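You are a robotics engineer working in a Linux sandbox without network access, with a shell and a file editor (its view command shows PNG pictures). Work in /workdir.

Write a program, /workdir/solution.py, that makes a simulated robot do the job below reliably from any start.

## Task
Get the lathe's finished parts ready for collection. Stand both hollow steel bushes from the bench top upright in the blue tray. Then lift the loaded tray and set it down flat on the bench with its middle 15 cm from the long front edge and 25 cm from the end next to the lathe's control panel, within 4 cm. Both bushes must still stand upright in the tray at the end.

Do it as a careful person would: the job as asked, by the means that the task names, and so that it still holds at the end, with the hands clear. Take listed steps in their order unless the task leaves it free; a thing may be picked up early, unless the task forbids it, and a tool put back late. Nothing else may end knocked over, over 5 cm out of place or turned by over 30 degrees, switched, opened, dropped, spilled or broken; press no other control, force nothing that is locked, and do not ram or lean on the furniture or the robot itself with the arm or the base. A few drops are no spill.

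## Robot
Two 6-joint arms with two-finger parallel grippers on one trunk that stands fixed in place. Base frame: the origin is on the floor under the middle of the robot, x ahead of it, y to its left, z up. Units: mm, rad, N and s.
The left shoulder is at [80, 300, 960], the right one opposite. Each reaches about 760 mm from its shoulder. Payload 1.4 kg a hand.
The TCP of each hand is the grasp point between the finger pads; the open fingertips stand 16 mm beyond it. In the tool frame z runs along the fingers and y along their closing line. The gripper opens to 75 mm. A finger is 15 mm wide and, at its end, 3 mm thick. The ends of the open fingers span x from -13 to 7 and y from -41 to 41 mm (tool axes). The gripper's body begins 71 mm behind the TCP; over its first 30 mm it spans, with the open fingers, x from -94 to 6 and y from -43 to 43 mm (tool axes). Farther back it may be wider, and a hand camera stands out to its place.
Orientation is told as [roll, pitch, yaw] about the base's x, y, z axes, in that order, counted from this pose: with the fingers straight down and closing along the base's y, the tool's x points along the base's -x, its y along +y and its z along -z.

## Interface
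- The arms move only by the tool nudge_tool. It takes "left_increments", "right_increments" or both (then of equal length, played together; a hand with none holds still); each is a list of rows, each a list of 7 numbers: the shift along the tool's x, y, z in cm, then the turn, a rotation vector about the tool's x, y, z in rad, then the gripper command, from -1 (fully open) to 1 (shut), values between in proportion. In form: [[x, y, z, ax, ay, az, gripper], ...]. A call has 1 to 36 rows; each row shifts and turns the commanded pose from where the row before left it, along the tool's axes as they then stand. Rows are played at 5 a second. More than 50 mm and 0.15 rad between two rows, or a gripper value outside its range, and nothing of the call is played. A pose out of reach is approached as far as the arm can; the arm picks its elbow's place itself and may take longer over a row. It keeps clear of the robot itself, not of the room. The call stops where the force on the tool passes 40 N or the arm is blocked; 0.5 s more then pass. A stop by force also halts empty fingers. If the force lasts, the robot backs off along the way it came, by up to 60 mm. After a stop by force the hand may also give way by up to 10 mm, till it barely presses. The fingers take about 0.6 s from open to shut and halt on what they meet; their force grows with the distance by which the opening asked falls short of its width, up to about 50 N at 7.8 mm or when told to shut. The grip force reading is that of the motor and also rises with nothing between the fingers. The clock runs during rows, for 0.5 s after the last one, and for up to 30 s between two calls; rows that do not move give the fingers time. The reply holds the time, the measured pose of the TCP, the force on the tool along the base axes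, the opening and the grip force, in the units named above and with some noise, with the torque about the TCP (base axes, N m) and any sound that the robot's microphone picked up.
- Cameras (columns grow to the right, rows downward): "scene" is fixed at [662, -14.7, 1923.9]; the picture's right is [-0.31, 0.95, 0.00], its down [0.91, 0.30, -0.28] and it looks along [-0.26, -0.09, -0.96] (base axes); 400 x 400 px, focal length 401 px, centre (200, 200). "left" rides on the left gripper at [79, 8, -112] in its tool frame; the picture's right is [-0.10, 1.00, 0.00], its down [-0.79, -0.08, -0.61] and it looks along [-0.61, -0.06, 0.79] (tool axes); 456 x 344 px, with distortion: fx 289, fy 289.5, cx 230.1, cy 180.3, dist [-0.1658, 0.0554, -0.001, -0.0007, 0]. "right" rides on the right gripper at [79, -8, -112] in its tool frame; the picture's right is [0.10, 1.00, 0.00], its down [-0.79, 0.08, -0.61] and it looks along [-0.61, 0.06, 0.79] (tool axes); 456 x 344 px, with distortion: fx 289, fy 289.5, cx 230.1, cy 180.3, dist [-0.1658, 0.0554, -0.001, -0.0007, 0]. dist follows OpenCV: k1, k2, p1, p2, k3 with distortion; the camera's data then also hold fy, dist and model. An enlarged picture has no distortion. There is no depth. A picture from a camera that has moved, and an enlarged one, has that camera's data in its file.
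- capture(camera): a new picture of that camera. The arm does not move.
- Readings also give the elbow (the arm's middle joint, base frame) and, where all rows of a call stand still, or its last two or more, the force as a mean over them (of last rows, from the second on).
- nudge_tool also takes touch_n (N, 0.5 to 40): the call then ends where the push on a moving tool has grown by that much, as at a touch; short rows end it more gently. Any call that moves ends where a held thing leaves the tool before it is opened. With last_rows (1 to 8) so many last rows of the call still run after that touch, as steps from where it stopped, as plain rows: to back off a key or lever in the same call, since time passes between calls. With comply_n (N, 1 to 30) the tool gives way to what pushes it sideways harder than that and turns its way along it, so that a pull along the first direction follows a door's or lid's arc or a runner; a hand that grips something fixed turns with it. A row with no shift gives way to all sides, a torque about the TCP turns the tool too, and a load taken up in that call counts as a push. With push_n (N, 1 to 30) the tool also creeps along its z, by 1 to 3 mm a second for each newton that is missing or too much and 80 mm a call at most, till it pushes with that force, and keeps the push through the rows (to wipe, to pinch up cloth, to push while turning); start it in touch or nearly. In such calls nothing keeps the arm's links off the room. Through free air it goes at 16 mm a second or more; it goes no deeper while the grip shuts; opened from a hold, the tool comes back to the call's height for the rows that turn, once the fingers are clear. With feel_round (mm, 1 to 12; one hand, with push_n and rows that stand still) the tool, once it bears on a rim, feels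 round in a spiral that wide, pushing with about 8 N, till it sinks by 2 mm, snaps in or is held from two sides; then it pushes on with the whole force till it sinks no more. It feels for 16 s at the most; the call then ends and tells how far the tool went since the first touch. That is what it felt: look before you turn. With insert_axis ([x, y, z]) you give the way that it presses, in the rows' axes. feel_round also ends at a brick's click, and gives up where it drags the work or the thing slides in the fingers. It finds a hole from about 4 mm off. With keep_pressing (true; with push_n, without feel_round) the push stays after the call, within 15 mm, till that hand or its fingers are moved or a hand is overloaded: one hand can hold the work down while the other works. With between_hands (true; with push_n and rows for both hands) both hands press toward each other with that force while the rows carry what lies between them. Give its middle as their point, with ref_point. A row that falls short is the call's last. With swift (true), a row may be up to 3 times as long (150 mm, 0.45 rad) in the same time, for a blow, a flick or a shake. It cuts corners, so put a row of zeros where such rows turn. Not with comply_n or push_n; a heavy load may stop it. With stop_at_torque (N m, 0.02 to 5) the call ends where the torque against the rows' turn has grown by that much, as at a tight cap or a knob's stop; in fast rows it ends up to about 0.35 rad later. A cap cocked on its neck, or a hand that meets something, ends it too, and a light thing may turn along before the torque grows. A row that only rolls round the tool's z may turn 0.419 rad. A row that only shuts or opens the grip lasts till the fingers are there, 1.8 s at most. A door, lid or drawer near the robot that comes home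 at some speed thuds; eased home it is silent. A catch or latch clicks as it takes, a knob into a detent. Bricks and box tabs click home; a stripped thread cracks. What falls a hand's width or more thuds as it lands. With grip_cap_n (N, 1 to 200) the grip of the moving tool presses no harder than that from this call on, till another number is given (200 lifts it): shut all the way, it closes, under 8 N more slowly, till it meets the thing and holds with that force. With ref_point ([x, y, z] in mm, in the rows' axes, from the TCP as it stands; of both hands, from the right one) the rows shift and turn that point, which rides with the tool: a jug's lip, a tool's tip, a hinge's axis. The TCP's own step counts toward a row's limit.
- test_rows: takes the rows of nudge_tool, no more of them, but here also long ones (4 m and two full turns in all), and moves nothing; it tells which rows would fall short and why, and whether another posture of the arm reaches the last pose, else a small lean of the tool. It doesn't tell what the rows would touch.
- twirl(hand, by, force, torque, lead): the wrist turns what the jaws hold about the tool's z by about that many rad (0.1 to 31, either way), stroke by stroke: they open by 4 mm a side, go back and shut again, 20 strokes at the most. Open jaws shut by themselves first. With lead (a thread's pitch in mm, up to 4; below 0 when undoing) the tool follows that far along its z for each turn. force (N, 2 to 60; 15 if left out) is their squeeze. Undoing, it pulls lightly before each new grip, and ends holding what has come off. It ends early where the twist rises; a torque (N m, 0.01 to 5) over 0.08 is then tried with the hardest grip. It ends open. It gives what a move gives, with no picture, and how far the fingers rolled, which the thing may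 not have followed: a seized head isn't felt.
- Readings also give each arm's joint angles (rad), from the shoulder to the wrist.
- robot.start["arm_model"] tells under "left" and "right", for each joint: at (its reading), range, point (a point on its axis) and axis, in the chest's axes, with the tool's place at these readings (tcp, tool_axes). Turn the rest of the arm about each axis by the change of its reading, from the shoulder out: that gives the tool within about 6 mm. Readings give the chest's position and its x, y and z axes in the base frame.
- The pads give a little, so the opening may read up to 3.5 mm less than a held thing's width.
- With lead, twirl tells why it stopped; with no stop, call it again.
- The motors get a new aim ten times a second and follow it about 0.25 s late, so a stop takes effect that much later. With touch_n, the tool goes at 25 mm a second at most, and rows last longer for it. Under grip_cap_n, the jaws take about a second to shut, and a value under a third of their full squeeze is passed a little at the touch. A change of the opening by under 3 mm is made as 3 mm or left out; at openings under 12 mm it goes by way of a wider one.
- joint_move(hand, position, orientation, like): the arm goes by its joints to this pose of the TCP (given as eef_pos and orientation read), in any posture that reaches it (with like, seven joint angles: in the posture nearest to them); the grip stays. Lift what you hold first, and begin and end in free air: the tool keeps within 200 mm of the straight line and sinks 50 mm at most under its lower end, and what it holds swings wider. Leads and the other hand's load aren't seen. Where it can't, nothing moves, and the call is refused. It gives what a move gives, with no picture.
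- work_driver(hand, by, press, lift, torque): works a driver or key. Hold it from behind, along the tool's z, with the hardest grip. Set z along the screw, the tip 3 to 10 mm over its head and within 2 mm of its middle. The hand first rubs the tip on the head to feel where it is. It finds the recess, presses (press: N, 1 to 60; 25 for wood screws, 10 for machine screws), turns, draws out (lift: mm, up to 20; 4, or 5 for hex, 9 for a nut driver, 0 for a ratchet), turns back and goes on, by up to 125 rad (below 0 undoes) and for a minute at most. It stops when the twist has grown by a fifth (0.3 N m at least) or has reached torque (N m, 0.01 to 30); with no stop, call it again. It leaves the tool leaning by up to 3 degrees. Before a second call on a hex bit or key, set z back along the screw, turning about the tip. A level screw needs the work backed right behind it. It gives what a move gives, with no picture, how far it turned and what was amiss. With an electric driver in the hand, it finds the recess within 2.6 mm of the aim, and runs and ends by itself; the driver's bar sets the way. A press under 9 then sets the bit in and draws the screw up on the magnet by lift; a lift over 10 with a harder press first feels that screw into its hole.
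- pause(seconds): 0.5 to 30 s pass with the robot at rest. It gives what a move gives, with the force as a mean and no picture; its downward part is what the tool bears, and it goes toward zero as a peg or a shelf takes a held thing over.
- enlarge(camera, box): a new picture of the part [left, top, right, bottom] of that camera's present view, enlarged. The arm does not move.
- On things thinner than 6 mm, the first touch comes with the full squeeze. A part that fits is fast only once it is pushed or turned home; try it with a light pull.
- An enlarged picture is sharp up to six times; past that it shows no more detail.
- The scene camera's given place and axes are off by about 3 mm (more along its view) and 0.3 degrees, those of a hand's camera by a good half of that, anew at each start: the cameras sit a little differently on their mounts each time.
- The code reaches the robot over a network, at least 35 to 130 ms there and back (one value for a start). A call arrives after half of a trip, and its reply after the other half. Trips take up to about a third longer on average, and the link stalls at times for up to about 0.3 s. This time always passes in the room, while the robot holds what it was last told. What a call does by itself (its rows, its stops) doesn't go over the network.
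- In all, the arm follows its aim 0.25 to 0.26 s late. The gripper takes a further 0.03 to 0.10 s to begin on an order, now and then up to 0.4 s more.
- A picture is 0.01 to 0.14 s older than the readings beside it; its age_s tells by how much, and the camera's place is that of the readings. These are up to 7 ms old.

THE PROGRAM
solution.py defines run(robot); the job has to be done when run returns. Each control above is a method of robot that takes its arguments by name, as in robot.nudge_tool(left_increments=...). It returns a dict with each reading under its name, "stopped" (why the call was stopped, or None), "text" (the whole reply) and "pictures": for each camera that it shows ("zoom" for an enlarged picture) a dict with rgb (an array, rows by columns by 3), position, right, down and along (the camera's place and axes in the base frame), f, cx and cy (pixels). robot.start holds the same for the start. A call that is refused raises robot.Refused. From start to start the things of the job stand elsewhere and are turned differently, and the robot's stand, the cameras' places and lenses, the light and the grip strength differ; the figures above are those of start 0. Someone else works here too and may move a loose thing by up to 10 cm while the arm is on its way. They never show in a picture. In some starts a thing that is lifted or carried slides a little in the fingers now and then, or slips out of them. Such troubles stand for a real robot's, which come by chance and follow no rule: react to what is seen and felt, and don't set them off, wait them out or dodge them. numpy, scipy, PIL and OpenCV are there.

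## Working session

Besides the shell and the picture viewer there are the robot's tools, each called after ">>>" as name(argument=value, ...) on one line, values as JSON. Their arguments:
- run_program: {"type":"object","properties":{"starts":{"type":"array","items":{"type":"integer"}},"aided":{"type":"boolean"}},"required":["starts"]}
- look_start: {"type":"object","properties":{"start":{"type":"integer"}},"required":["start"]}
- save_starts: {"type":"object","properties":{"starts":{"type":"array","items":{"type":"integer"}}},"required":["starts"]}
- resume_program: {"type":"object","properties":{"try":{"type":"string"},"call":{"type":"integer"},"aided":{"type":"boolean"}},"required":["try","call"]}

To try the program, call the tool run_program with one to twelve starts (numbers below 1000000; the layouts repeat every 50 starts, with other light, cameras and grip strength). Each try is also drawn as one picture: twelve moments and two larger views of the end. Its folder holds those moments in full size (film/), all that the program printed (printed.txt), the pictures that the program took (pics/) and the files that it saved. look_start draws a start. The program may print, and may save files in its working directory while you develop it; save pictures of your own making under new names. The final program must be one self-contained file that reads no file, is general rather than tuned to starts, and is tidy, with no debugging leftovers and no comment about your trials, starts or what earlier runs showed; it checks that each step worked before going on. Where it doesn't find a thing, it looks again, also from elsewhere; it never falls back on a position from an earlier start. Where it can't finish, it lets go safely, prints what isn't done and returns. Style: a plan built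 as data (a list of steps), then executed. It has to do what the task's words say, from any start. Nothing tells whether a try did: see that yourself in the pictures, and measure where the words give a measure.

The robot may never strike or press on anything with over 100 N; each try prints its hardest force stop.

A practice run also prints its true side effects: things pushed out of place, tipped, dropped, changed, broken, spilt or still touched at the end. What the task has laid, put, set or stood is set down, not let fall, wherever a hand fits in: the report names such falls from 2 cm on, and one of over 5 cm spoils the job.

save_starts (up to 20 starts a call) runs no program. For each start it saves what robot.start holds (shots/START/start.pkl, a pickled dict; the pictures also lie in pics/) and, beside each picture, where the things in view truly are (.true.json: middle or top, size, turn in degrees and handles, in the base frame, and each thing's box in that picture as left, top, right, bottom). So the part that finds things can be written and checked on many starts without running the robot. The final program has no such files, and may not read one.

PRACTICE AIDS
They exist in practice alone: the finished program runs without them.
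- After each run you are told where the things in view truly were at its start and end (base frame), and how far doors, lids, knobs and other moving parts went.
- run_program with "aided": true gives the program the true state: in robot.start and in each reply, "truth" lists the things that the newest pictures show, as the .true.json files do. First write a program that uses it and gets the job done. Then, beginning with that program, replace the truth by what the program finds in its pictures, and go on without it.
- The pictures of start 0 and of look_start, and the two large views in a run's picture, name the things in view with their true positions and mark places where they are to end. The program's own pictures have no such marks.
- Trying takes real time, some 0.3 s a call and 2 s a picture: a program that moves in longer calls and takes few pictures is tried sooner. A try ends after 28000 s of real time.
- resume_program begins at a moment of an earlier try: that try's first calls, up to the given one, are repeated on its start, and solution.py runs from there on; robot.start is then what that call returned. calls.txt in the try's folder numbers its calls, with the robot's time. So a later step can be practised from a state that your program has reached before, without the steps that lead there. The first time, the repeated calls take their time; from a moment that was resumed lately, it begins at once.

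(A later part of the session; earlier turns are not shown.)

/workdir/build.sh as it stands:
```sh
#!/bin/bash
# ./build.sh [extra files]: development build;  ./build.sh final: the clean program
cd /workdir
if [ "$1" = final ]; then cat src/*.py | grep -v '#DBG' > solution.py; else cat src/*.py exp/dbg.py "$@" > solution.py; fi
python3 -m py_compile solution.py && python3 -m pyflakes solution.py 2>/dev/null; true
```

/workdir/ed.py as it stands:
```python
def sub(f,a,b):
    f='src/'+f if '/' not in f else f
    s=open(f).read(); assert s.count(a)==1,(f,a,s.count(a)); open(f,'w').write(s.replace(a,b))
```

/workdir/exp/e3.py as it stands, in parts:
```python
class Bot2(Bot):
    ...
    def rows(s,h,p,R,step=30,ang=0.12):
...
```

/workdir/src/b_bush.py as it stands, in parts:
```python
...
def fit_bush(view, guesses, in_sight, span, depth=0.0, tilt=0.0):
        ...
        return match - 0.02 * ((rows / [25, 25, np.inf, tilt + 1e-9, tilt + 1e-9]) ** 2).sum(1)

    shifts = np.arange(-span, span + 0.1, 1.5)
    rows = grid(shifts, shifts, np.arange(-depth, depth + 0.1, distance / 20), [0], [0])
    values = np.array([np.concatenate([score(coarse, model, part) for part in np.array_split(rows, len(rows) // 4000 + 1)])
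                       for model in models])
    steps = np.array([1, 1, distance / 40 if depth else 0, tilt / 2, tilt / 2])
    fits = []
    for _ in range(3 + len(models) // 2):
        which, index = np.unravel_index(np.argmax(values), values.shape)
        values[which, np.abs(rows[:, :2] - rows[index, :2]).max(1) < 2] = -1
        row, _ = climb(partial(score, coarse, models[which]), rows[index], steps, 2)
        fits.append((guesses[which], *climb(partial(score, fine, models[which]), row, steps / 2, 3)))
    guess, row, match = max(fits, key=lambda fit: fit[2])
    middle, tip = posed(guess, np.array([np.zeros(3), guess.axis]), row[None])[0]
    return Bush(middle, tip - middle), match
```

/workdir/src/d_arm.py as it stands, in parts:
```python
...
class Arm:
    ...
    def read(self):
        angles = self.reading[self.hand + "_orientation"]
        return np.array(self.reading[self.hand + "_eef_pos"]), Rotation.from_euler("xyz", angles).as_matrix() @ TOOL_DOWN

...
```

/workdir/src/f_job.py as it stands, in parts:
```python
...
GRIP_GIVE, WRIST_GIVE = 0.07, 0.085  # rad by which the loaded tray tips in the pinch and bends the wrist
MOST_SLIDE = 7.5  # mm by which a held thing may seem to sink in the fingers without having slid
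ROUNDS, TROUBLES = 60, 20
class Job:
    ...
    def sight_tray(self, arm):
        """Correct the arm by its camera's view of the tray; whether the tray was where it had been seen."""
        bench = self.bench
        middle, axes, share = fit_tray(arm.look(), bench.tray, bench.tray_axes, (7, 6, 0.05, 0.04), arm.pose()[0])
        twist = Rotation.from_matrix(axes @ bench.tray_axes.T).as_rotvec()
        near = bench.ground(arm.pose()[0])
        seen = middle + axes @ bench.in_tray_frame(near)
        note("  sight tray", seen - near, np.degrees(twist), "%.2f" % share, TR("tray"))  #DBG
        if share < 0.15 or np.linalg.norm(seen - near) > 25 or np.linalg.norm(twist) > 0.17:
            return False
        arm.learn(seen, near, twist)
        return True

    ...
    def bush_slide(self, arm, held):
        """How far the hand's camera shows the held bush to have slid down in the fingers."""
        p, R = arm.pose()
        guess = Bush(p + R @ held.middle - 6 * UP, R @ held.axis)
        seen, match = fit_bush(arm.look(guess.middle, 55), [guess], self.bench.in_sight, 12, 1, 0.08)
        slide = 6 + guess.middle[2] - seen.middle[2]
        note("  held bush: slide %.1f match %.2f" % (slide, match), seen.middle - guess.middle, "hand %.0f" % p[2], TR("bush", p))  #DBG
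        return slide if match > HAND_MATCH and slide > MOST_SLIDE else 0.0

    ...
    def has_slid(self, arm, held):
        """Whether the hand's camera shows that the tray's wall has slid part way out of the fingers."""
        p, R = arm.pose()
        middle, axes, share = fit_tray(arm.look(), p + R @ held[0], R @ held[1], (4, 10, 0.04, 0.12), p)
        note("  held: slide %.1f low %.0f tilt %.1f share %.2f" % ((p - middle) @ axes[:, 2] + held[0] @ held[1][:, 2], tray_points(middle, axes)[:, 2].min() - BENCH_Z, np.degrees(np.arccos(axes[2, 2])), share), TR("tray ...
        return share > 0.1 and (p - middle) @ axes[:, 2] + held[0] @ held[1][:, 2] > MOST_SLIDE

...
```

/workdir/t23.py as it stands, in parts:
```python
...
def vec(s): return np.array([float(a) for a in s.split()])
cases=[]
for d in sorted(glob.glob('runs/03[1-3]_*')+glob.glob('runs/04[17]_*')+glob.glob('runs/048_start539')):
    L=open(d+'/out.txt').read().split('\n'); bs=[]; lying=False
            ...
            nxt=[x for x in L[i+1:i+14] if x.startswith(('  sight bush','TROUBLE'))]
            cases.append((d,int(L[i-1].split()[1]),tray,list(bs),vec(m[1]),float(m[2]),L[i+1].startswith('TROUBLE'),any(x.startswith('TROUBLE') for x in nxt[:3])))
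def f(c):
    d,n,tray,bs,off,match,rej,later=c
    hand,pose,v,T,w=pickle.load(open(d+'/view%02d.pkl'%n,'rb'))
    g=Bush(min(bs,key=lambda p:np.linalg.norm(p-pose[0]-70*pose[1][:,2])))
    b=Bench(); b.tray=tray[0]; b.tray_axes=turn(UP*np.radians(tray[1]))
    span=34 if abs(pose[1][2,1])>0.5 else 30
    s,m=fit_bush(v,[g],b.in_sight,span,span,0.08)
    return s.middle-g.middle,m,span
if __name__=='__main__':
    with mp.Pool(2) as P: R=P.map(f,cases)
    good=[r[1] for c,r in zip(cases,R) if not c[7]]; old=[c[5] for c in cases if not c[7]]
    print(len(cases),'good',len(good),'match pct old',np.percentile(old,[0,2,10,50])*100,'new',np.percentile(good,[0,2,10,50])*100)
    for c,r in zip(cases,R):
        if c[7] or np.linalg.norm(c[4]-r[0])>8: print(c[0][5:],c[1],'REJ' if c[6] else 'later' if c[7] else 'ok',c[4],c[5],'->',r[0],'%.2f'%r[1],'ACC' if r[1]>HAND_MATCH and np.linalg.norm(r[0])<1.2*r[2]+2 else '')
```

```bash
cd /workdir && grep -B7 'TROUBLE a pose is' runs/049_start639/out.txt | grep -v view | sed 's/  */ /g; s/\[ /[/g' | cut -c1-150 | head -18; echo ...; grep -E 'STEP|PLAN|PULL|TROUBLE|SLID|CARRY|RIGHT|wanted' runs/049_start513/out.txt | sed 's/  */ /g; s/\[ /[/g; s/array//g' | grep -v STEP | cut -c1-125; echo; grep -E 'STEP|TROUBLE|sight tray|^  tray|SLID|CARRY' runs/049_start526/out.txt | sed 's/  */ /g; s/\[ /[/g' | cut -c1-100 | tail -42
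```

```text
 sight bush [32.9 7.8 4.5] [-1.1 4.6 0. ] 0.30 
 learn right [-30. -6.2 -7.8] [0.3 -1.9 0. ]
 line right [683.6 -257.6 946.2] miss [1.8 3.3 -4.6] [-0.2 1.1 0. ] trim [0. 0. 0.] [0. 0. 0.] q3 0.90
 sight bush [5.5 2. 7.1] [0. 1.7 0. ] 0.26 
 learn right [-30. -7.8 -15.5] [0.3 -2.5 0. ]
TROUBLE a pose is out of reach
--
 learn right [-16.7 6.6 -9.5] [1.2 -2.9 0. ]
 line right [700.3 -242.6 926.2] miss [1.3 -0.8 -6.1] [-0.3 1. 0.1] trim [0. 0. 0.] [0. 0. 0.] q3 0.85
 line right [700.3 -242.6 926.2] miss [1.3 -0.4 -0.4] [-0.2 0.6 0.1] trim [1.3 -0.8 -6.1] [0. 0. 0.] q3 0.85
 sight bush [0.2 1. 2.5] [-1.4 -0.9 0. ] 0.56 
 learn right [-16.9 5.4 -11.8] [1.8 -2.6 -0. ]
 line right [727.1 -245.1 909. ] miss [1.8 -1.3 4.4] [-0.6 0.3 0.3] trim [0. -0. -6.1] [0. 0. 0.] q3 0.51
TROUBLE a pose is out of reach
--
 sight bush [-3.6 -3.4 8.6] [-2.3 1.7 0. ] 0.26 
 learn right [-26.8 -4.7 -17.6] [2.3 -2.4 -0. ]
 line right [702.9 -251.9 926.2] miss [0.5 2.1 -6.9] [-0.9 1. 0.2] trim [0. 0. 0.] [0. 0. 0.] q3 0.66
...
PLAN [('right', ([559.8, -324.4, 900. ]), 'cost 3.1 lean 43')] | carry 54.5 left [123.5 20. 21.6]
PULL r 751 cost 32.3 beyond 22 lean 76 [-16.7 21.7 -0. ] open 30 [0.4 1.3 0.6 -0. 1.4 -1.7]
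PLAN [('right', ([559.8, -324.4, 900. ]), 'cost 3.1 lean 43')] | carry 54.5 left [123.5 20. 21.6]
PULL r 752 cost -3.8 beyond 24 lean 72 [-28.8 52.6 -0. ] open 0 [0.4 1.3 0.6 -0. 1.5 1.5]
PLAN [('right', ([559.8, -324.4, 900. ]), 'cost 3.1 lean 43')] | carry 54.5 left [123.5 20. 21.6]
PULL r 738 cost -10.1 beyond 24 lean 68 [-40. 44.7 -0. ] open 0 [0.4 1.2 0.8 -0. 1.7 1.6]
PLAN [('right', ([559.8, -324.4, 900. ]), 'cost 3.1 lean 43')] | carry 54.5 left [123.5 20. 21.6]
PULL r 706 cost -18.3 beyond 24 lean 62 [-49.1 34.5 -0. ] open 0 [0.4 1. 1. 0. 1.6 1.6]
PLAN [('left', ([683.9, 45. , 900. ]), 'cost 29.5 lean 58'), ('right', ([559.8, -324.4, 900. ]), 'cost 3.1 lean 43')] | carry
PULL r 674 cost -13.3 beyond 24 lean 58 [-55.5 22.7 -0. ] open 0 [0.3 0.9 1.1 0.1 1.5 1.5]
PLAN [('left', ([652.4, 54.1, 900. ]), 'cost 6.1 lean 52'), ('right', ([559.8, -324.4, 900. ]), 'cost 3.1 lean 43')] | carry 
TROUBLE the bush is no longer where it was
PLAN [('left', ([652.4, 54.1, 900. ]), 'cost 6.2 lean 52'), ('right', ([475.4, -374.1, 900. ]), 'cost 3.7 lean 43')] | carry 
TROUBLE stopped in row 1 (right hand): the held thing left the tool; the commanded pose is now the measured one
PLAN [('left', ([652.4, 54.1, 900. ]), 'cost 6.2 lean 52'), ('right', ([469.8, -324.5, 900. ]), 'cost 3.3 lean 43')] | carry 
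 wanted [564.2 -42.8 904. ] miss [-7.8 -3.3 -3.9]
PLAN [] | carry 47.0 right [0.8 83.5 21.6]
PULL r 641 cost -7.0 beyond 24 lean 58 [-55.4 23. -0. ] open 0 [0.3 0.8 1.4 -0. 1.5 1.5]
PLAN [('right', ([611.1, 67.5, 900. ]), 'cost 19.8 lean 55')] | carry 47.0 right [0.8 83.5 21.6]
TROUBLE stopped in row 4 (right hand): the held thing left the tool; the commanded pose is now the measured one
PLAN [('right', ([604.6, 68.9, 900. ]), 'cost 18.2 lean 55')] | carry 46.9 right [0.8 83.5 21.6]
TROUBLE stopped in row 3 (right hand): the held thing left the tool; the commanded pose is now the measured one
PLAN [('right', ([571.8, -55. , 904. ]), 'cost 129.1 lean 52')] | carry 43.0 left [123.5 16.7 21.6]
PULL r 623 cost 2.6 beyond 24 lean 52 [-34.3 -29.1 -0. ] open 0 [0.6 0.7 1.4 0.1 1.5 -1.6]
PLAN [('right', ([558.6, -65.2, 904. ]), 'cost 152.9 lean 52')] | carry 36.4 left [123.5 0.8 21.6]
PULL r 618 cost 11.4 beyond 24 lean 52 [-58.3 -14.3 -0. ] open 0 [0.7 0.7 1.4 0.1 1.6 -1.5]
RIGHT (np.float64(204.22990730162735), Hold(cost=np.float64(194.8382077191654), arm=<<run_path>.Arm object at 0x7f2a66a11e50>
 wanted [435. -45. 905.5] miss [-0.2 -0.1 -2.2]
PLAN [('right', ([434.8, -35.8, 900. ]), 'cost 14.1 lean 52'), ('right', ([536.8, -65.9, 904. ]), 'cost 6.8 lean 40')] | carr
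 wanted [563.2 -42.4 904. ] miss [-7.6 -3.6 -2.3]
PLAN [('right', ([434.8, -35.8, 900. ]), 'cost 2.3 lean 32')] | carry 46.4 right [0.1 83.5 21.6]
 wanted [540.5 -173.8 904. ] miss [-2.9 -1.3 -5. ]
CARRY right 41.7 [1.5 83.5 21.6] lean 50 [0. 0. 0.]
SLID 0
CARRY right 41.9 [1.6 83.5 21.6] lean 50 [0. 0. 0.]
SLID 0
CARRY right 41.4 [1.4 83.5 21.6] lean 50 [0. 0. 0.]
SLID 0
CARRY right 41.5 [1.4 83.5 21.6] lean 50 [0. 0. 0.]
SLID 0
CARRY right 41.7 [1.5 83.5 21.6] lean 50 [0. 0. 0.]
SLID 0
CARRY right 41.4 [1.4 83.5 21.6] lean 50 [0. 0. 0.]
SLID 0
CARRY right 41.0 [1.3 83.5 21.6] lean 50 [0. 0. 0.]

 sight tray [0.3 -0. -2.1] [1.2 2.8 -2.4] 0.57 
 tray [487.9 -3.5 880. ] 90.0 match 0.85 share 1.00 
STEP lift the loaded tray to its place
CARRY left 15.5 [0.9 83.5 23.5] lean 25 [0. 0. 0.]
 sight tray [18.8 -17.4 9.8] [-3.6 -5.7 -5.8] 0.31 
TROUBLE the tray is no longer where it was
 tray [487.8 -3.5 880. ] 90.0 match 0.85 share 1.00 
STEP lift the loaded tray to its place
CARRY left 21.6 [0.6 83.5 22.8] lean 40 [0. 0. 0.]
 sight tray [18.6 -5. 6.7] [-2. -2.6 -4.2] 0.22 
 sight tray [3.1 -4.6 5. ] [-1. -3.7 0.3] 0.41 
 sight tray [-2.3 -3. -1.3] [0.3 -1.7 0.1] 0.47 
TROUBLE stopped in row 2 (left hand): the held thing left the tool; the commanded pose is now the me
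 tray [481.1 4.8 880. ] 90.0 match 0.85 share 1.00 
STEP lift the loaded tray to its place
CARRY left 21.2 [1. 83.5 22.8] lean 40 [0. 0. 0.]
 sight tray [16.7 -5.6 6.6] [-2.2 -3. 0.4] 0.14 
TROUBLE the tray is no longer where it was
 tray [481.1 4.8 880. ] 90.0 match 0.85 share 1.00 
STEP lift the loaded tray to its place
CARRY left 27.2 [1. 83.5 23.4] lean 20 [0. 0. 0.]
 sight tray [18.5 -19. 8.9] [-3.5 -5.3 -6.2] 0.31 
TROUBLE the tray is no longer where it was
 tray [481.1 4.8 880. ] 90.0 match 0.85 share 1.00 
STEP lift the loaded tray to its place
CARRY left 33.0 [1. 83.5 22.3] lean 45 [0. 0. 0.]
 sight tray [21.2 -11.2 11.7] [-3.3 -7.1 -3.2] 0.31 
TROUBLE the tray is no longer where it was
 tray [481.1 4.8 880. ] 90.0 match 0.85 share 1.00 
STEP lift the loaded tray to its place
CARRY left 34.6 [21. 83.5 23.3] lean 15 [0. 0. 0.]
 sight tray [16.9 -14.3 10.4] [-2.6 -4.5 -6.2] 0.35 
 sight tray [-0.9 -6.5 -0.7] [0.4 -1.3 0.2] 0.45 
 sight tray [0.1 -1.9 -0.3] [0.4 -0.4 0.1] 0.41 
SLID 2
 tray [477. 102.2 880. ] 90.0 match 0.83 share 1.00 
STEP lift the loaded tray to its place
CARRY left 15.9 [1.1 83.5 23.5] lean 25 [0. 0. 0.]
 sight tray [18.1 -12.7 8.1] [-2.9 -5.6 -4.6] 0.30 
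 sight tray [2.1 0. -0.3] [1.2 -1.5 -0.9] 0.42 
 sight tray [-0.7 -2.6 -0.1] [0.3 -0.1 -0.2] 0.41 
 tray [476.7 198.4 880. ] 90.0 match 0.84 share 1.00 
```

```bash
cd /workdir && grep -E 'PLAN|PULL|TROUBLE|pulled|sight bush' runs/049_start639/out.txt | sed 's/  */ /g; s/\[ /[/g; s/array//g' | awk '/cost [0-9.]+ lean 5[58].*\(.left/ {f=1} f' | cut -c1-105 | awk '/sight bush/{printf "%s %s %s %s;", $3,$4,$5,$NF; next} {print}' | head -40; grep -E 'held:|grip 0|SLID' runs/049_start513/out.txt | tail -32 | sed 's/  */ /g' | tr '\n' ';' | sed 's/held: //g'
```

```text
PLAN [('right', ([727.1, -245.1, 900. ]), 'cost 29.2 lean 58'), ('left', ([704.5, 225.4, 900. ]), 'cost 1
[-1.3 0.2 -1. 0.35;[-0.8 -0.3 0.5] 0.44;[0.7 0.8 0.6] 0.38;PLAN [('right', ([727.1, -245.1, 900. ]), 'cost 36.7 lean 58')] | carry 39.8 right [123.5 -0.7 23.1]
[25.3 -5.4 7.6] 0.34;[1. -3.1 -3. 0.37;[26.3 9.4 6.3] 0.58;TROUBLE the bush is no longer where it was
PLAN [('right', ([727.1, -245.1, 900. ]), 'cost 42.5 lean 58')] | carry 39.7 right [123.5 -0.7 23.1]
[32.9 7.8 4.5] 0.30;[5.5 2. 7.1] 0.26;TROUBLE a pose is out of reach
PLAN [('right', ([727.1, -245.1, 900. ]), 'cost 49.7 lean 58')] | carry 39.7 right [123.5 -0.7 23.1]
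[21.2 -5.8 7.8] 0.34;[-6.8 -0.7 -1.6] 0.38;[0.2 1. 2.5] 0.56;TROUBLE a pose is out of reach
PLAN [('right', ([727.1, -245.1, 900. ]), 'cost 55.5 lean 58')] | carry 39.7 right [123.5 -0.7 23.1]
[29.5 7.4 5. 0.29;[-3.6 -3.4 8.6] 0.26;[-8. 1.3 -4.5] 0.32;TROUBLE a pose is out of reach
PLAN [('right', ([727.1, -245.1, 900. ]), 'cost 62.7 lean 58')] | carry 39.7 right [123.5 -0.7 23.1]
[21.4 -5.3 7.6] 0.34;[12.6 -4.5 -3.4] 0.41;[-2.8 1.1 4. 0.52;TROUBLE a pose is out of reach
PLAN [('right', ([727.1, -245.1, 900. ]), 'cost 68.5 lean 58')] | carry 39.7 right [123.5 -0.7 23.1]
[32.7 7.9 4.5] 0.29;[9. 2.5 8. 0.25;TROUBLE a pose is out of reach
PLAN [('right', ([727.1, -245.1, 900. ]), 'cost 75.6 lean 58')] | carry 39.6 right [123.5 -0.7 23.1]
[20.8 -5.1 8.2] 0.34;[13.3 -4.8 -3.7] 0.39;TROUBLE the bush is no longer where it was
PLAN [('right', ([727.1, -245.1, 900. ]), 'cost 81.5 lean 58')] | carry 39.7 right [123.5 -0.7 23.1]
[16.6 0.8 8.4] 0.32;[-5. 0.6 -1.3] 0.33;[-6.2 -1.1 1.1] 0.40;TROUBLE stopped in row 3 (right hand): the held thing left the tool; the commanded pose is now the measur
PLAN [('right', ([699.8, -211.8, 900. ]), 'cost 193.5 lean 52')] | carry 38.7 right [-3.4 83.5 22.8]
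[0.9 -4.2 11. 0.66;[0.4 -2. -0.7] 0.66;[-0.1 -0.3 -0.3] 0.68;PULL r 646 cost -15.7 beyond 24 lean 56 [-3.7 -29.8 -0. ] open 0 [0.1 0.8 1.3 0. 1.5 1.5]
 pulled [-3.8 -7.1 0. ] 0.83
PLAN [('right', ([696. , -218.9, 900. ]), 'cost 189.3 lean 55')] | carry 38.7 right [-3.4 83.5 22.8]
[2.3 -6.3 9.8] 0.66;[-0.2 -0.8 0.2] 0.66;[-2. 1.4 0.6] 0.64;PULL r 641 cost -10.6 beyond 24 lean 56 [-10.4 -28.1 -0. ] open 0 [0. 0.8 1.3 0. 1.5 1.5]
 pulled [-8.4 -9.9 0. ] 0.37
PLAN [('right', ([686.2, -234.1, 900. ]), 'cost 68.7 lean 52')] | carry 38.6 right [-3.4 83.5 22.8]
[2.6 -1.4 12.8] 0.37;[1.6 -4.1 -0.4] 0.44;[-2.8 1. 7.4] 0.57; grip 0 31.2 58.3; grip 0 29.6 57.7; grip 0 31.2 58.3; grip 0 30.8 57.7; grip 0 31.2 58.3; grip 0 31.2 57.9; grip 0 2.7 57.9; slide 8.7 low 3 tilt 6.9 share 0.18 ;SLID 0; grip 0 2.7 58.1; slide 16.4 low 1 tilt 4.8 share 0.29 ;SLID 0; grip 0 2.7 58.3; slide 8.3 low 4 tilt 7.4 share 0.17 ;SLID 0; grip 0 2.7 58.3; slide 8.0 low -1 tilt 8.5 share 0.18 ;SLID 0; grip 0 2.7 58.0; slide 8.2 low -2 tilt 8.1 share 0.17 ;SLID 0; grip 0 2.7 58.2; slide 8.5 low 1 tilt 7.5 share 0.17 ;SLID 0; grip 0 2.7 58.1; slide 4.2 low 30 tilt 1.8 share 0.11 ; slide 4.5 low 28 tilt 1.8 share 0.11 ; slide 4.3 low 29 tilt 2.2 share 0.11 ; slide 4.2 low 28 tilt 2.0 share 0.11 ; slide 4.4 low 22 tilt 2.3 share 0.12 ; slide 3.6 low 20 tilt 2.7 share 0.11 ; slide 3.4 low 18 tilt 2.8 share 0.11 ;
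```

```bash
cd /workdir && python3 - <<'EOF'
s=open('t23.py').read()
s=s.replace("glob.glob('runs/048_start539')","glob.glob('runs/048_start5[34][139]')+glob.glob('runs/049_*')")
s=s.replace("any(x.startswith('TROUBLE') for x in nxt[:3])))","any(x.startswith('TROUBLE') for x in nxt[:3]),sum((vec(re.match(r'  sight bush \\[(.*?)\\]',x)[1]) for x in nxt[:2] if x.startswith('  s')),vec(m[1]))))")
s=s.replace("d,n,tray,bs,off,match,rej,later=c","d,n,tray,bs,off,match,rej,later,tot=c")
s=s[:s.index("if __name__")]+'''if __name__=='__main__':
    with mp.Pool(2) as P: R=P.map(f,cases)
    ok=[(c,r) for c,r in zip(cases,R) if not c[7] and c[5]>0.36]
    np.set_printoptions(precision=1)
    print(len(cases),len(ok),'match',np.percentile([r[1] for c,r in ok],[0,2,10,50])*100,'err new',np.percentile([np.linalg.norm(r[0]-c[8]) for c,r in ok],[50,90,98,100]),'old',np.percentile([np.linalg.norm(c[4]-c[8]) for c,r in ok],[50,90,98,100]))
    np.set_printoptions(precision=0)
    print(' '.join('%s:%s%.2f>%s%.2f;'%(c[0][14:],c[4],c[5],r[0],r[1]) for c,r in zip(cases,R) if c[5]<=0.36 and c[0][-2:] in('39','89')).replace('.]',']').replace('. ',' ').replace('  ',' ').replace('[ ','['))
'''
open('t23.py','w').write(s)
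EOF
for sg in 16 11; do sed -i -E "s/rows \/ \[25, 25, [a-z.0-9]+,/rows \/ [25, 25, $sg,/" src/b_bush.py; grep -n 'rows / \[' src/b_bush.py; python3 t23.py; done
```

```text
141:        return match - 0.02 * ((rows / [25, 25, 16, tilt + 1e-9, tilt + 1e-9]) ** 2).sum(1)
425 353 match [30.8 33.7 39.2 50.1] err new [ 3.1  6.5  9.1 14.6] old [ 2.9  6.   9.  14.7]
439:[-3 -2 4]0.36>[-2 -2 4]0.35; 439:[10 -3 10]0.27>[9 -3 10]0.26; 439:[-2 -3 14]0.29>[10 -4 11]0.27; 439:[9 -3 11]0.28>[9 -3 11]0.27; 439:[11 -3 10]0.28>[11 -3 10]0.27; 439:[-2 -2 14]0.28>[-1 -2 14]0.27; 439:[-2 -2 14]0.36>[2 -2 13]0.36; 439:[-3 -4 4]0.36>[-3 -4 4]0.36; 439:[-0 -2 17]0.27>[-0 -2 17]0.26; 539:[1 2 0]0.36>[1 2 0]0.36; 539:[4 21 29]0.21>[18 -2 1]0.26; 539:[-16 22 32]0.21>[7 15 30]0.15; 539:[6 -2 7]0.29>[-4 1 10]0.27; 539:[2 2 10]0.36>[1 2 10]0.36; 589:[15 5 13]0.25>[6 5 14]0.30; 589:[8 9 13]0.35>[7 9 14]0.35; 639:[-1 0 -1]0.35>[-1 0 -1]0.35; 639:[25 -5 8]0.34>[22 -5 8]0.32; 639:[33 8 4]0.30>[17 0 8]0.31; 639:[21 -6 8]0.34>[20 -6 8]0.32; 639:[30 7 5]0.29>[16 0 8]0.31; 639:[21 -5 8]0.34>[14 -4 9]0.31; 639:[33 8 4]0.29>[17 1 8]0.31; 639:[21 -5 8]0.34>[20 -5 8]0.31; 639:[17 1 8]0.32>[17 1 8]0.31; 689:[4 -2 1]0.35>[4 -2 1]0.35; 689:[28 1 4]0.32>[5 4 14]0.30; 689:[7 4 14]0.28>[7 4 14]0.28; 689:[29 2 4]0.30>[7 4 14]0.29; 689:[10 5 13]0.36>[8 4 13]0.35; 739:[-2 4 1]0.35>[-2 4 1]0.35; 739:[47 -2 3]0.31>[17 -1 8]0.29; 739:[25 8 6]0.31>[13 8 8]0.29; 739:[46 -2 3]0.30>[11 -1 9]0.27; 739:[24 8 7]0.32>[13 9 9]0.29; 739:[19 -1 8]0.30>[17 -1 8]0.28; 739:[18 -1 8]0.30>[10 2 10]0.28; 739:[14 6 9]0.31>[14 9 8]0.28;
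141:        return match - 0.02 * ((rows / [25, 25, 11, tilt + 1e-9, tilt + 1e-9]) ** 2).sum(1)
425 353 match [28.9 29.5 38.8 49. ] err new [ 3.2  6.9  9.6 16.4] old [ 2.9  6.   9.  14.7]
439:[-3 -2 4]0.36>[-0 -2 3]0.36; 439:[10 -3 10]0.27>[9 -3 10]0.26; 439:[-2 -3 14]0.29>[10 -4 11]0.27; 439:[9 -3 11]0.28>[9 -3 11]0.27; 439:[11 -3 10]0.28>[11 -3 10]0.27; 439:[-2 -2 14]0.28>[-3 -1 13]0.27; 439:[-2 -2 14]0.36>[2 -2 13]0.36; 439:[-3 -4 4]0.36>[-3 -4 4]0.36; 439:[-0 -2 17]0.27>[2 -3 16]0.25; 539:[1 2 0]0.36>[1 2 0]0.36; 539:[4 21 29]0.21>[9 15 29]0.17; 539:[-16 22 32]0.21>[7 17 30]0.15; 539:[6 -2 7]0.29>[-3 1 10]0.27; 539:[2 2 10]0.36>[1 2 10]0.36; 589:[15 5 13]0.25>[6 5 14]0.30; 589:[8 9 13]0.35>[7 9 13]0.35; 639:[-1 0 -1]0.35>[-1 0 -1]0.35; 639:[25 -5 8]0.34>[4 -3 11]0.27; 639:[33 8 4]0.30>[4 -2 15]0.34; 639:[21 -6 8]0.34>[19 -5 8]0.30; 639:[30 7 5]0.29>[7 -1 13]0.33; 639:[21 -5 8]0.34>[14 -4 9]0.29; 639:[33 8 4]0.29>[5 -2 14]0.34; 639:[21 -5 8]0.34>[15 -4 9]0.29; 639:[17 1 8]0.32>[16 1 9]0.30; 689:[4 -2 1]0.35>[4 -2 1]0.35; 689:[28 1 4]0.32>[5 4 14]0.30; 689:[7 4 14]0.28>[7 4 14]0.28; 689:[29 2 4]0.30>[7 4 14]0.29; 689:[10 5 13]0.36>[8 4 13]0.35; 739:[-2 4 1]0.35>[-2 4 0]0.35; 739:[47 -2 3]0.31>[17 -1 8]0.27; 739:[25 8 6]0.31>[13 6 9]0.29; 739:[46 -2 3]0.30>[11 1 10]0.26; 739:[24 8 7]0.32>[13 9 9]0.28; 739:[19 -1 8]0.30>[12 0 9]0.28; 739:[18 -1 8]0.30>[10 2 10]0.27; 739:[14 6 9]0.31>[13 9 9]0.27;
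```

```bash
cd /workdir && cat > /tmp/e9.py <<'EOF'
from ed import sub
f='src/b_bush.py'
sub(f,'[25, 25, 11, tilt','[25, 25, 14, tilt')
sub(f,'''    for _ in range(3 + len(models) // 2):
        which, index = np.unravel_index(np.argmax(values), values.shape)
        values[which, np.abs(rows[:, :2] - rows[index, :2]).max(1) < 2] = -1
''','''    for _ in range(3 + len(models) // 2 + 7 * (depth > 5)):
        which, index = np.unravel_index(np.argmax(values), values.shape)
        values[which, np.abs(rows[:, :3] - rows[index, :3]).max(1) < 3.1] = -1
''')
EOF
PYTHONPATH=. python3 /tmp/e9.py; time python3 t23.py
```

```text
425 353 match [31.  32.5 39.  50. ] err new [ 3.   6.5  9.2 14.6] old [ 2.9  6.   9.  14.7]
439:[-3 -2 4]0.36>[2 -2 3]0.38; 439:[10 -3 10]0.27>[9 -3 10]0.26; 439:[-2 -3 14]0.29>[10 -4 11]0.27; 439:[9 -3 11]0.28>[12 -3 9]0.28; 439:[11 -3 10]0.28>[11 -3 10]0.27; 439:[-2 -2 14]0.28>[-3 -1 13]0.27; 439:[-2 -2 14]0.36>[2 -2 13]0.36; 439:[-3 -4 4]0.36>[-3 -4 4]0.36; 439:[-0 -2 17]0.27>[-0 -2 17]0.25; 539:[1 2 0]0.36>[1 2 0]0.36; 539:[4 21 29]0.21>[-2 1 11]0.27; 539:[-16 22 32]0.21>[-1 1 11]0.29; 539:[6 -2 7]0.29>[6 -1 7]0.29; 539:[2 2 10]0.36>[1 2 10]0.36; 589:[15 5 13]0.25>[6 5 14]0.30; 589:[8 9 13]0.35>[7 9 13]0.35; 639:[-1 0 -1]0.35>[-1 0 -1]0.35; 639:[25 -5 8]0.34>[22 -5 8]0.31; 639:[33 8 4]0.30>[4 -2 15]0.34; 639:[21 -6 8]0.34>[7 -3 15]0.32; 639:[30 7 5]0.29>[7 -1 13]0.33; 639:[21 -5 8]0.34>[14 -4 9]0.30; 639:[33 8 4]0.29>[5 -2 14]0.34; 639:[21 -5 8]0.34>[20 -5 8]0.31; 639:[17 1 8]0.32>[6 -1 14]0.33; 689:[4 -2 1]0.35>[4 -2 1]0.35; 689:[28 1 4]0.32>[5 4 14]0.30; 689:[7 4 14]0.28>[7 4 14]0.28; 689:[29 2 4]0.30>[7 4 14]0.29; 689:[10 5 13]0.36>[8 4 13]0.35; 739:[-2 4 1]0.35>[-2 4 0]0.35; 739:[47 -2 3]0.31>[17 -1 8]0.28; 739:[25 8 6]0.31>[13 6 9]0.30; 739:[46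 -2 3]0.30>[11 -1 9]0.27; 739:[24 8 7]0.32>[13 6 9]0.31; 739:[19 -1 8]0.30>[1 2 15]0.28; 739:[18 -1 8]0.30>[10 2 10]0.28; 739:[14 6 9]0.31>[13 6 9]0.30;
real	2m20.740s
user	4m17.181s
sys	0m14.502s
```

```bash
cd /workdir && cat > /tmp/e10.py <<'EOF'
from ed import sub
f='src/f_job.py'
sub(f,'MOST_SLIDE = 7.5  # mm by which a held thing may seem to sink in the fingers without having slid','BUSH_SLIDE, TRAY_SLIDE = 7.0, 10.0  # mm by which a held thing may seem to sink in the fingers without having slid')
sub(f,'slide > MOST_SLIDE else','slide > BUSH_SLIDE else')
sub(f,'held[1][:, 2] > MOST_SLIDE','held[1][:, 2] > TRAY_SLIDE')
sub(f,'np.linalg.norm(seen - near) > 25 or np.linalg.norm(twist) > 0.17','np.linalg.norm(seen - near) > 32 or np.linalg.norm(twist) > 0.2')
EOF
PYTHONPATH=. python3 /tmp/e10.py; ./build.sh; cat runs/04[179]_*/out.txt | grep 'held: slide' | awk '{printf "%d\n", $3+0.5}' | sort -n | uniq -c | tr '\n' ';' | sed 's/  */ /g'; echo; cat runs/04[89]_*/out.txt | grep 'held bush' | awk '{printf "%d\n", $4+0.5}' | sort -n | uniq -c | tr '\n' ';' | sed 's/  */ /g'; echo;  cat runs/04[89]_*/out.txt | grep 'held bush' | awk '$4>6 {printf "%s/%s ", $4, $6}'
```

```text
 5 -3; 4 -2; 16 -1; 42 0; 27 1; 28 2; 20 3; 24 4; 11 5; 10 6; 2 7; 3 8; 5 9; 2 10; 1 16;
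 6 -5; 5 -4; 4 -3; 7 -2; 26 -1; 77 0; 43 1; 14 2; 13 3; 5 4; 1 5; 1 8; 1 14;
14.3/0.33 8.1/0.37 
```

>>> run_program(starts=[550,551,552,553,554,555,556,557,559,560,561,562])

```text
start 550: the program ran to its end; ended at 161 s after 143 calls; force stops 0; side effects: none; picture: runs/050_start550/film.png
truly, at the start (base frame, mm): turned bush middle [530.0, -372.0, 900.0], turned -49.0 degrees; finished parts tray top [404.0, -123.0, 882.0], turned -98.0 degrees; coolant-wet bush middle [621.0, 84.0, 900.0], turned 34.0 degrees; finished parts tray middle [404.0, -123.0, 894.0], turned -98.0 degrees; inspection bench top [690.0, -410.0, 880.0], turned -90.0 degrees; parts scale tare button middle [644.0, -545.0, 899.0], slid to -0.0 (shut 0.0, open 2.0); batch card middle [650.0, -670.0, 881.0], turned -86.0 degrees; hex key set middle [601.0, -260.0, 894.0], turned -75.0 degrees; parts scale middle [730.0, -490.0, 889.0], turned -90.0 degrees
truly, at the end (base frame, mm): turned bush middle [450.0, 79.0, 904.0], turned -53.0 degrees; finished parts tray top [478.0, 141.0, 882.0], turned -92.0 degrees; coolant-wet bush middle [446.0, 207.0, 904.0], turned 62.0 degrees; finished parts tray middle [478.0, 141.0, 894.0], turned -92.0 degrees; inspection bench top [690.0, -410.0, 880.0], turned -90.0 degrees
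truly, parts that move: parts scale tare button slides from 0 (shut) to 2 (open) mm: -0 at the start, -0 to -0 on the way, -0 at the end; comparator plunger slides from 0 (shut) to 7 (open) mm: -0 at the start, -0 to -0 on the way, -0 at the end
Trouble: stopped in row 1 (left hand): the held thing left the tool; the commanded pose is now the measured one
Done.

start 551: the program ran to its end; ended at 135 s after 127 calls; force stops 0; side effects: none; picture: runs/050_start551/film.png
truly, at the start (base frame, mm): turned bush middle [467.0, -342.0, 900.0], turned -106.0 degrees; finished parts tray top [404.0, -60.0, 882.0], turned -90.0 degrees; coolant-wet bush middle [567.0, 83.0, 900.0], turned 58.0 degrees; finished parts tray middle [404.0, -60.0, 894.0], turned -90.0 degrees; inspection bench top [690.0, -360.0, 880.0], turned -90.0 degrees; hex key set middle [574.0, -210.0, 894.0], turned -75.0 degrees; marker pen middle [574.0, -80.0, 889.0], turned -20.0 degrees; parts scale middle [730.0, -440.0, 889.0], turned -90.0 degrees
truly, at the end (base frame, mm): turned bush middle [447.0, 134.0, 904.0], turned -111.0 degrees; finished parts tray top [478.0, 202.0, 882.0], turned -90.0 degrees; coolant-wet bush middle [449.0, 266.0, 904.0], turned 87.0 degrees; finished parts tray middle [478.0, 202.0, 894.0], turned -90.0 degrees; inspection bench top [690.0, -360.0, 880.0], turned -90.0 degrees; steel blank middle [432.0, -880.0, 914.0], turned -90.0 degrees
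truly, parts that move: comparator plunger slides from 0 (shut) to 7 (open) mm: -0 at the start, -0 to -0 on the way, -0 at the end; parts scale tare button slides from 0 (shut) to 2 (open) mm: -0 at the start, -0 to -0 on the way, -0 at the end
Done.

start 552: the program ran to its end; ended at 127 s after 123 calls; force stops 0; side effects: none; picture: runs/050_start552/film.png
truly, at the start (base frame, mm): turned bush middle [492.0, -312.0, 900.0], turned -7.0 degrees; finished parts tray top [421.0, -26.0, 882.0], turned -91.0 degrees; coolant-wet bush middle [608.0, 119.0, 900.0], turned -121.0 degrees; finished parts tray middle [421.0, -26.0, 894.0], turned -91.0 degrees; inspection bench top [690.0, -360.0, 880.0], turned -90.0 degrees; hex key set middle [660.0, -150.0, 894.0], turned -75.0 degrees; parts scale tare button middle [644.0, -495.0, 899.0], slid to -0.0 (shut 0.0, open 2.0); parts scale middle [730.0, -440.0, 889.0], turned -90.0 degrees
truly, at the end (base frame, mm): turned bush middle [447.0, 121.0, 904.0], turned -17.0 degrees; finished parts tray top [479.0, 192.0, 882.0], turned -91.0 degrees; coolant-wet bush middle [442.0, 260.0, 904.0], turned -91.0 degrees; finished parts tray middle [479.0, 192.0, 894.0], turned -91.0 degrees; inspection bench top [690.0, -360.0, 880.0], turned -90.0 degrees; steel blank middle [432.0, -880.0, 914.0], turned -90.0 degrees
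truly, parts that move: parts scale tare button slides from 0 (shut) to 2 (open) mm: -0 at the start, -0 to -0 on the way, -0 at the end; comparator plunger slides from 0 (shut) to 7 (open) mm: -0 at the start, -0 to -0 on the way, -0 at the end
Done.

start 553: the program ran to its end; ended at 156 s after 135 calls; force stops 0; side effects: none; picture: runs/050_start553/film.png
truly, at the start (base frame, mm): turned bush middle [469.0, -129.0, 900.0], turned 158.0 degrees; finished parts tray top [443.0, 40.0, 882.0], turned -90.0 degrees; coolant-wet bush middle [687.0, 159.0, 900.0], turned -81.0 degrees; finished parts tray middle [443.0, 40.0, 894.0], turned -90.0 degrees; inspection bench top [690.0, -260.0, 880.0], turned -90.0 degrees; hex key set middle [613.0, -110.0, 894.0], turned -75.0 degrees; marker pen middle [613.0, 20.0, 889.0], turned -20.0 degrees; parts scale middle [730.0, -340.0, 889.0], turned -90.0 degrees
truly, at the end (base frame, mm): turned bush middle [459.0, 225.0, 904.0], turned 144.0 degrees; finished parts tray top [479.0, 296.0, 882.0], turned -80.0 degrees; coolant-wet bush middle [442.0, 356.0, 904.0], turned -48.0 degrees; finished parts tray middle [479.0, 296.0, 894.0], turned -80.0 degrees; inspection bench top [690.0, -260.0, 880.0], turned -90.0 degrees; steel blank middle [432.0, -860.0, 914.0], turned -90.0 degrees
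truly, parts that move: comparator plunger slides from 0 (shut) to 7 (open) mm: -0 at the start, -0 to -0 on the way, -0 at the end; parts scale tare button slides from 0 (shut) to 2 (open) mm: -0 at the start, -0 to -0 on the way, -0 at the end; calliper sliding jaw slides from 0 (shut) to 150 (open) mm: -0 at the start, -0 to -0 on the way, -0 at the end
Trouble: the bush is no longer where it was
Done.

start 554: the program ran to its end; ended at 218 s after 174 calls; force stops 0; side effects: none; picture: runs/050_start554/film.png
truly, at the start (base frame, mm): turned bush middle [499.0, -232.0, 900.0], turned 156.0 degrees; finished parts tray top [416.0, -66.0, 882.0], turned -88.0 degrees; coolant-wet bush middle [738.0, 62.0, 900.0], turned -165.0 degrees; finished parts tray middle [416.0, -66.0, 894.0], turned -88.0 degrees; inspection bench top [690.0, -360.0, 880.0], turned -90.0 degrees; hex key set middle [613.0, -210.0, 894.0], turned -75.0 degrees; marker pen middle [613.0, -80.0, 889.0], turned -20.0 degrees; parts scale middle [730.0, -440.0, 889.0], turned -90.0 degrees
truly, at the end (base frame, mm): turned bush middle [462.0, 122.0, 904.0], turned 82.0 degrees; finished parts tray top [486.0, 193.0, 882.0], turned -88.0 degrees; coolant-wet bush middle [453.0, 260.0, 904.0], turned -131.0 degrees; finished parts tray middle [486.0, 193.0, 894.0], turned -88.0 degrees; inspection bench top [690.0, -360.0, 880.0], turned -90.0 degrees; steel blank middle [432.0, -880.0, 914.0], turned -90.0 degrees
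truly, parts that move: calliper sliding jaw slides from 0 (shut) to 150 (open) mm: -0 at the start, -0 to -0 on the way, -0 at the end; comparator plunger slides from 0 (shut) to 7 (open) mm: -0 at the start, -0 to -0 on the way, -0 at the end
Trouble: the fingers do not hold the bush, or not that alone
Done.

start 555: the program ran to its end; ended at 149 s after 133 calls; force stops 0; side effects: none; picture: runs/050_start555/film.png
truly, at the start (base frame, mm): turned bush middle [567.0, -219.0, 900.0], turned -144.0 degrees; finished parts tray top [418.0, -85.0, 882.0], turned 79.0 degrees; coolant-wet bush middle [659.0, 90.0, 900.0], turned 139.0 degrees; finished parts tray middle [418.0, -85.0, 894.0], turned 79.0 degrees; inspection bench top [640.0, -360.0, 880.0], turned -90.0 degrees; hex key set middle [640.0, -210.0, 894.0], turned -75.0 degrees; parts scale tare button middle [594.0, -495.0, 899.0], slid to -0.0 (shut 0.0, open 2.0); parts scale middle [680.0, -440.0, 889.0], turned -90.0 degrees; marker pen middle [640.0, -80.0, 889.0], turned -20.0 degrees; comparator plunger middle [793.0, -220.0, 1023.0], slid to -0.0 (shut 0.0, open 7.0); batch card middle [600.0, -620.0, 881.0], turned -86.0 degrees; length comparator middle [820.0, -220.0, 985.0], turned -90.0 degrees
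truly, at the end (base frame, mm): turned bush middle [397.0, 124.0, 904.0], turned -134.0 degrees; finished parts tray top [425.0, 190.0, 882.0], turned 89.0 degrees; coolant-wet bush middle [393.0, 256.0, 904.0], turned 165.0 degrees; finished parts tray middle [425.0, 190.0, 894.0], turned 89.0 degrees; inspection bench top [640.0, -360.0, 880.0], turned -90.0 degrees; steel blank middle [382.0, -880.0, 914.0], turned -90.0 degrees; steel blank middle [458.0, -880.0, 914.0], turned -90.0 degrees
truly, parts that move: parts scale tare button slides from 0 (shut) to 2 (open) mm: -0 at the start, -0 to -0 on the way, -0 at the end; comparator plunger slides from 0 (shut) to 7 (open) mm: -0 at the start, -0 to -0 on the way, -0 at the end
Trouble: the bush is no longer where it was
Done.

start 556: the program ran to its end; ended at 135 s after 123 calls; force stops 0; side effects: none; picture: runs/050_start556/film.png
truly, at the start (base frame, mm): turned bush middle [589.0, -259.0, 900.0], turned 106.0 degrees; finished parts tray top [436.0, -49.0, 882.0], turned -9.0 degrees; coolant-wet bush middle [616.0, 58.0, 900.0], turned 97.0 degrees; finished parts tray middle [436.0, -49.0, 894.0], turned -9.0 degrees; inspection bench top [690.0, -360.0, 880.0], turned -90.0 degrees; hex key set middle [660.0, -178.0, 894.0], turned -75.0 degrees; parts scale tare button middle [644.0, -495.0, 899.0], slid to -0.0 (shut 0.0, open 2.0); marker pen middle [660.0, -48.0, 889.0], turned -20.0 degrees; parts scale middle [730.0, -440.0, 889.0], turned -90.0 degrees
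truly, at the end (base frame, mm): turned bush middle [410.0, 238.0, 904.0], turned -164.0 degrees; finished parts tray top [477.0, 201.0, 882.0], turned 1.0 degrees; coolant-wet bush middle [553.0, 233.0, 904.0], turned 66.0 degrees; finished parts tray middle [477.0, 201.0, 894.0], turned 1.0 degrees; inspection bench top [690.0, -360.0, 880.0], turned -90.0 degrees; steel blank middle [432.0, -880.0, 914.0], turned -90.0 degrees
truly, parts that move: parts scale tare button slides from 0 (shut) to 2 (open) mm: -0 at the start, -0 to -0 on the way, -0 at the end; comparator plunger slides from 0 (shut) to 7 (open) mm: -0 at the start, -0 to -0 on the way, -0 at the end; calliper sliding jaw slides from 0 (shut) to 150 (open) mm: -0 at the start, -0 to -0 on the way, -0 at the end
Done.

start 557: the program ran to its end; ended at 187 s after 159 calls; force stops 0; side effects: none; picture: runs/050_start557/film.png
truly, at the start (base frame, mm): turned bush middle [500.0, -298.0, 900.0], turned 59.0 degrees; finished parts tray top [475.0, -60.0, 882.0], turned -90.0 degrees; coolant-wet bush middle [655.0, 206.0, 900.0], turned -60.0 degrees; finished parts tray middle [475.0, -60.0, 894.0], turned -90.0 degrees; inspection bench top [740.0, -360.0, 880.0], turned -90.0 degrees; hex key set middle [645.0, -210.0, 894.0], turned -75.0 degrees; marker pen middle [645.0, -80.0, 889.0], turned -20.0 degrees; parts scale tare button middle [694.0, -495.0, 899.0], slid to -0.0 (shut 0.0, open 2.0)
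truly, at the end (base frame, mm): turned bush middle [499.0, 133.0, 904.0], turned 54.0 degrees; finished parts tray top [530.0, 197.0, 882.0], turned -91.0 degrees; coolant-wet bush middle [500.0, 267.0, 904.0], turned -42.0 degrees; finished parts tray middle [530.0, 197.0, 894.0], turned -91.0 degrees; inspection bench top [740.0, -360.0, 880.0], turned -90.0 degrees
truly, parts that move: parts scale tare button slides from 0 (shut) to 2 (open) mm: -0 at the start, -0 to -0 on the way, -0 at the end; comparator plunger slides from 0 (shut) to 7 (open) mm: -0 at the start, -0 to -0 on the way, -0 at the end; calliper sliding jaw slides from 0 (shut) to 150 (open) mm: -0 at the start, -0 to -0 on the way, -0 at the end
Trouble: the bush is no longer where it was
Done.

start 559: the program ran to its end; ended at 143 s after 124 calls; force stops 0; side effects: none; picture: runs/050_start559/film.png
truly, at the start (base frame, mm): turned bush middle [506.0, -187.0, 900.0], turned 34.0 degrees; finished parts tray top [432.0, 6.0, 882.0], turned -90.0 degrees; coolant-wet bush middle [629.0, 198.0, 900.0], turned -22.0 degrees; finished parts tray middle [432.0, 6.0, 894.0], turned -90.0 degrees; inspection bench top [690.0, -310.0, 880.0], turned -90.0 degrees; parts scale tare button middle [644.0, -445.0, 899.0], slid to -0.0 (shut 0.0, open 2.0); hex key set middle [660.0, -109.0, 894.0], turned -75.0 degrees; parts scale middle [730.0, -390.0, 889.0], turned -90.0 degrees; batch card middle [650.0, -570.0, 881.0], turned -86.0 degrees; marker pen middle [660.0, 21.0, 889.0], turned -20.0 degrees
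truly, at the end (base frame, mm): turned bush middle [456.0, 175.0, 904.0], turned 23.0 degrees; finished parts tray top [479.0, 243.0, 882.0], turned -86.0 degrees; coolant-wet bush middle [445.0, 309.0, 904.0], turned 11.0 degrees; finished parts tray middle [479.0, 243.0, 894.0], turned -86.0 degrees; inspection bench top [690.0, -310.0, 880.0], turned -90.0 degrees
truly, parts that move: parts scale tare button slides from 0 (shut) to 2 (open) mm: -0 at the start, -0 to -0 on the way, -0 at the end; comparator plunger slides from 0 (shut) to 7 (open) mm: -0 at the start, -0 to -0 on the way, -0 at the end
Done.

start 560: the program ran to its end; ended at 142 s after 130 calls; force stops 0; side effects: none; picture: runs/050_start560/film.png
truly, at the start (base frame, mm): turned bush middle [463.0, -253.0, 900.0], turned 135.0 degrees; finished parts tray top [536.0, -52.0, 882.0], turned 92.0 degrees; coolant-wet bush middle [708.0, 207.0, 900.0], turned -22.0 degrees; finished parts tray middle [536.0, -52.0, 894.0], turned 92.0 degrees; inspection bench top [690.0, -360.0, 880.0], turned -90.0 degrees; parts scale tare button middle [644.0, -495.0, 899.0], slid to -0.0 (shut 0.0, open 2.0); hex key set middle [731.0, -210.0, 894.0], turned -75.0 degrees; parts scale middle [730.0, -440.0, 889.0], turned -90.0 degrees
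truly, at the end (base frame, mm): turned bush middle [445.0, 128.0, 904.0], turned 119.0 degrees; finished parts tray top [476.0, 193.0, 882.0], turned 91.0 degrees; coolant-wet bush middle [442.0, 262.0, 904.0], turned -9.0 degrees; finished parts tray middle [476.0, 193.0, 894.0], turned 91.0 degrees; inspection bench top [690.0, -360.0, 880.0], turned -90.0 degrees; steel blank middle [432.0, -880.0, 914.0], turned -90.0 degrees
truly, parts that move: parts scale tare button slides from 0 (shut) to 2 (open) mm: -0 at the start, -0 to -0 on the way, -0 at the end; comparator plunger slides from 0 (shut) to 7 (open) mm: -0 at the start, -0 to -0 on the way, -0 at the end
Done.

start 561: the program ran to its end; ended at 130 s after 123 calls; force stops 0; side effects: none; picture: runs/050_start561/film.png
truly, at the start (base frame, mm): turned bush middle [446.0, -363.0, 900.0], turned -30.0 degrees; finished parts tray top [370.0, -74.0, 882.0], turned 100.0 degrees; coolant-wet bush middle [535.0, 127.0, 900.0], turned -142.0 degrees; finished parts tray middle [370.0, -74.0, 894.0], turned 100.0 degrees; inspection bench top [640.0, -360.0, 880.0], turned -90.0 degrees; hex key set middle [559.0, -210.0, 894.0], turned -75.0 degrees; marker pen middle [559.0, -80.0, 889.0], turned -20.0 degrees; parts scale tare button middle [594.0, -495.0, 899.0], slid to -0.0 (shut 0.0, open 2.0); parts scale middle [680.0, -440.0, 889.0], turned -90.0 degrees; comparator plunger middle [793.0, -220.0, 1023.0], slid to -0.0 (shut 0.0, open 7.0); batch card middle [600.0, -620.0, 881.0], turned -86.0 degrees
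truly, at the end (base frame, mm): turned bush middle [401.0, 121.0, 904.0], turned -33.0 degrees; finished parts tray top [429.0, 186.0, 882.0], turned 90.0 degrees; coolant-wet bush middle [396.0, 253.0, 904.0], turned -152.0 degrees; finished parts tray middle [429.0, 186.0, 894.0], turned 90.0 degrees; inspection bench top [640.0, -360.0, 880.0], turned -90.0 degrees; steel blank middle [382.0, -880.0, 914.0], turned -90.0 degrees; steel blank middle [458.0, -880.0, 914.0], turned -90.0 degrees
truly, parts that move: parts scale tare button slides from 0 (shut) to 2 (open) mm: -0 at the start, -0 to -0 on the way, -0 at the end; comparator plunger slides from 0 (shut) to 7 (open) mm: -0 at the start, -0 to -0 on the way, -0 at the end
Done.

start 562: the program ran to its end; ended at 138 s after 127 calls; force stops 0; side effects: none; picture: runs/050_start562/film.png
truly, at the start (base frame, mm): turned bush middle [584.0, -239.0, 900.0], turned -91.0 degrees; finished parts tray top [438.0, 3.0, 882.0], turned 159.0 degrees; coolant-wet bush middle [657.0, 165.0, 900.0], turned -85.0 degrees; finished parts tray middle [438.0, 3.0, 894.0], turned 159.0 degrees; inspection bench top [640.0, -310.0, 880.0], turned -90.0 degrees; parts scale tare button middle [594.0, -445.0, 899.0], slid to -0.0 (shut 0.0, open 2.0); batch card middle [600.0, -570.0, 881.0], turned -86.0 degrees
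truly, at the end (base frame, mm): turned bush middle [501.0, 288.0, 904.0], turned -23.0 degrees; finished parts tray top [429.0, 255.0, 882.0], turned 180.0 degrees; coolant-wet bush middle [363.0, 294.0, 904.0], turned -150.0 degrees; finished parts tray middle [429.0, 255.0, 894.0], turned 180.0 degrees; inspection bench top [640.0, -310.0, 880.0], turned -90.0 degrees; steel blank middle [382.0, -830.0, 914.0], turned -90.0 degrees; steel blank middle [458.0, -830.0, 914.0], turned -90.0 degrees; parts scale tare button middle [594.0, -445.0, 899.0], slid to -0.0 (shut 0.0, open 2.0); steel blank middle [382.0, -910.0, 914.0], turned -90.0 degrees; batch card middle [600.0, -570.0, 881.0], turned -86.0 degrees
truly, parts that move: parts scale tare button slides from 0 (shut) to 2 (open) mm: -0 at the start, -0 to -0 on the way, -0 at the end; comparator plunger slides from 0 (shut) to 7 (open) mm: -0 at the start, -0 to -0 on the way, -0 at the end; calliper sliding jaw slides from 0 (shut) to 150 (open) mm: -0 at the start, -0 to -0 on the way, -0 at the end
Done.
```

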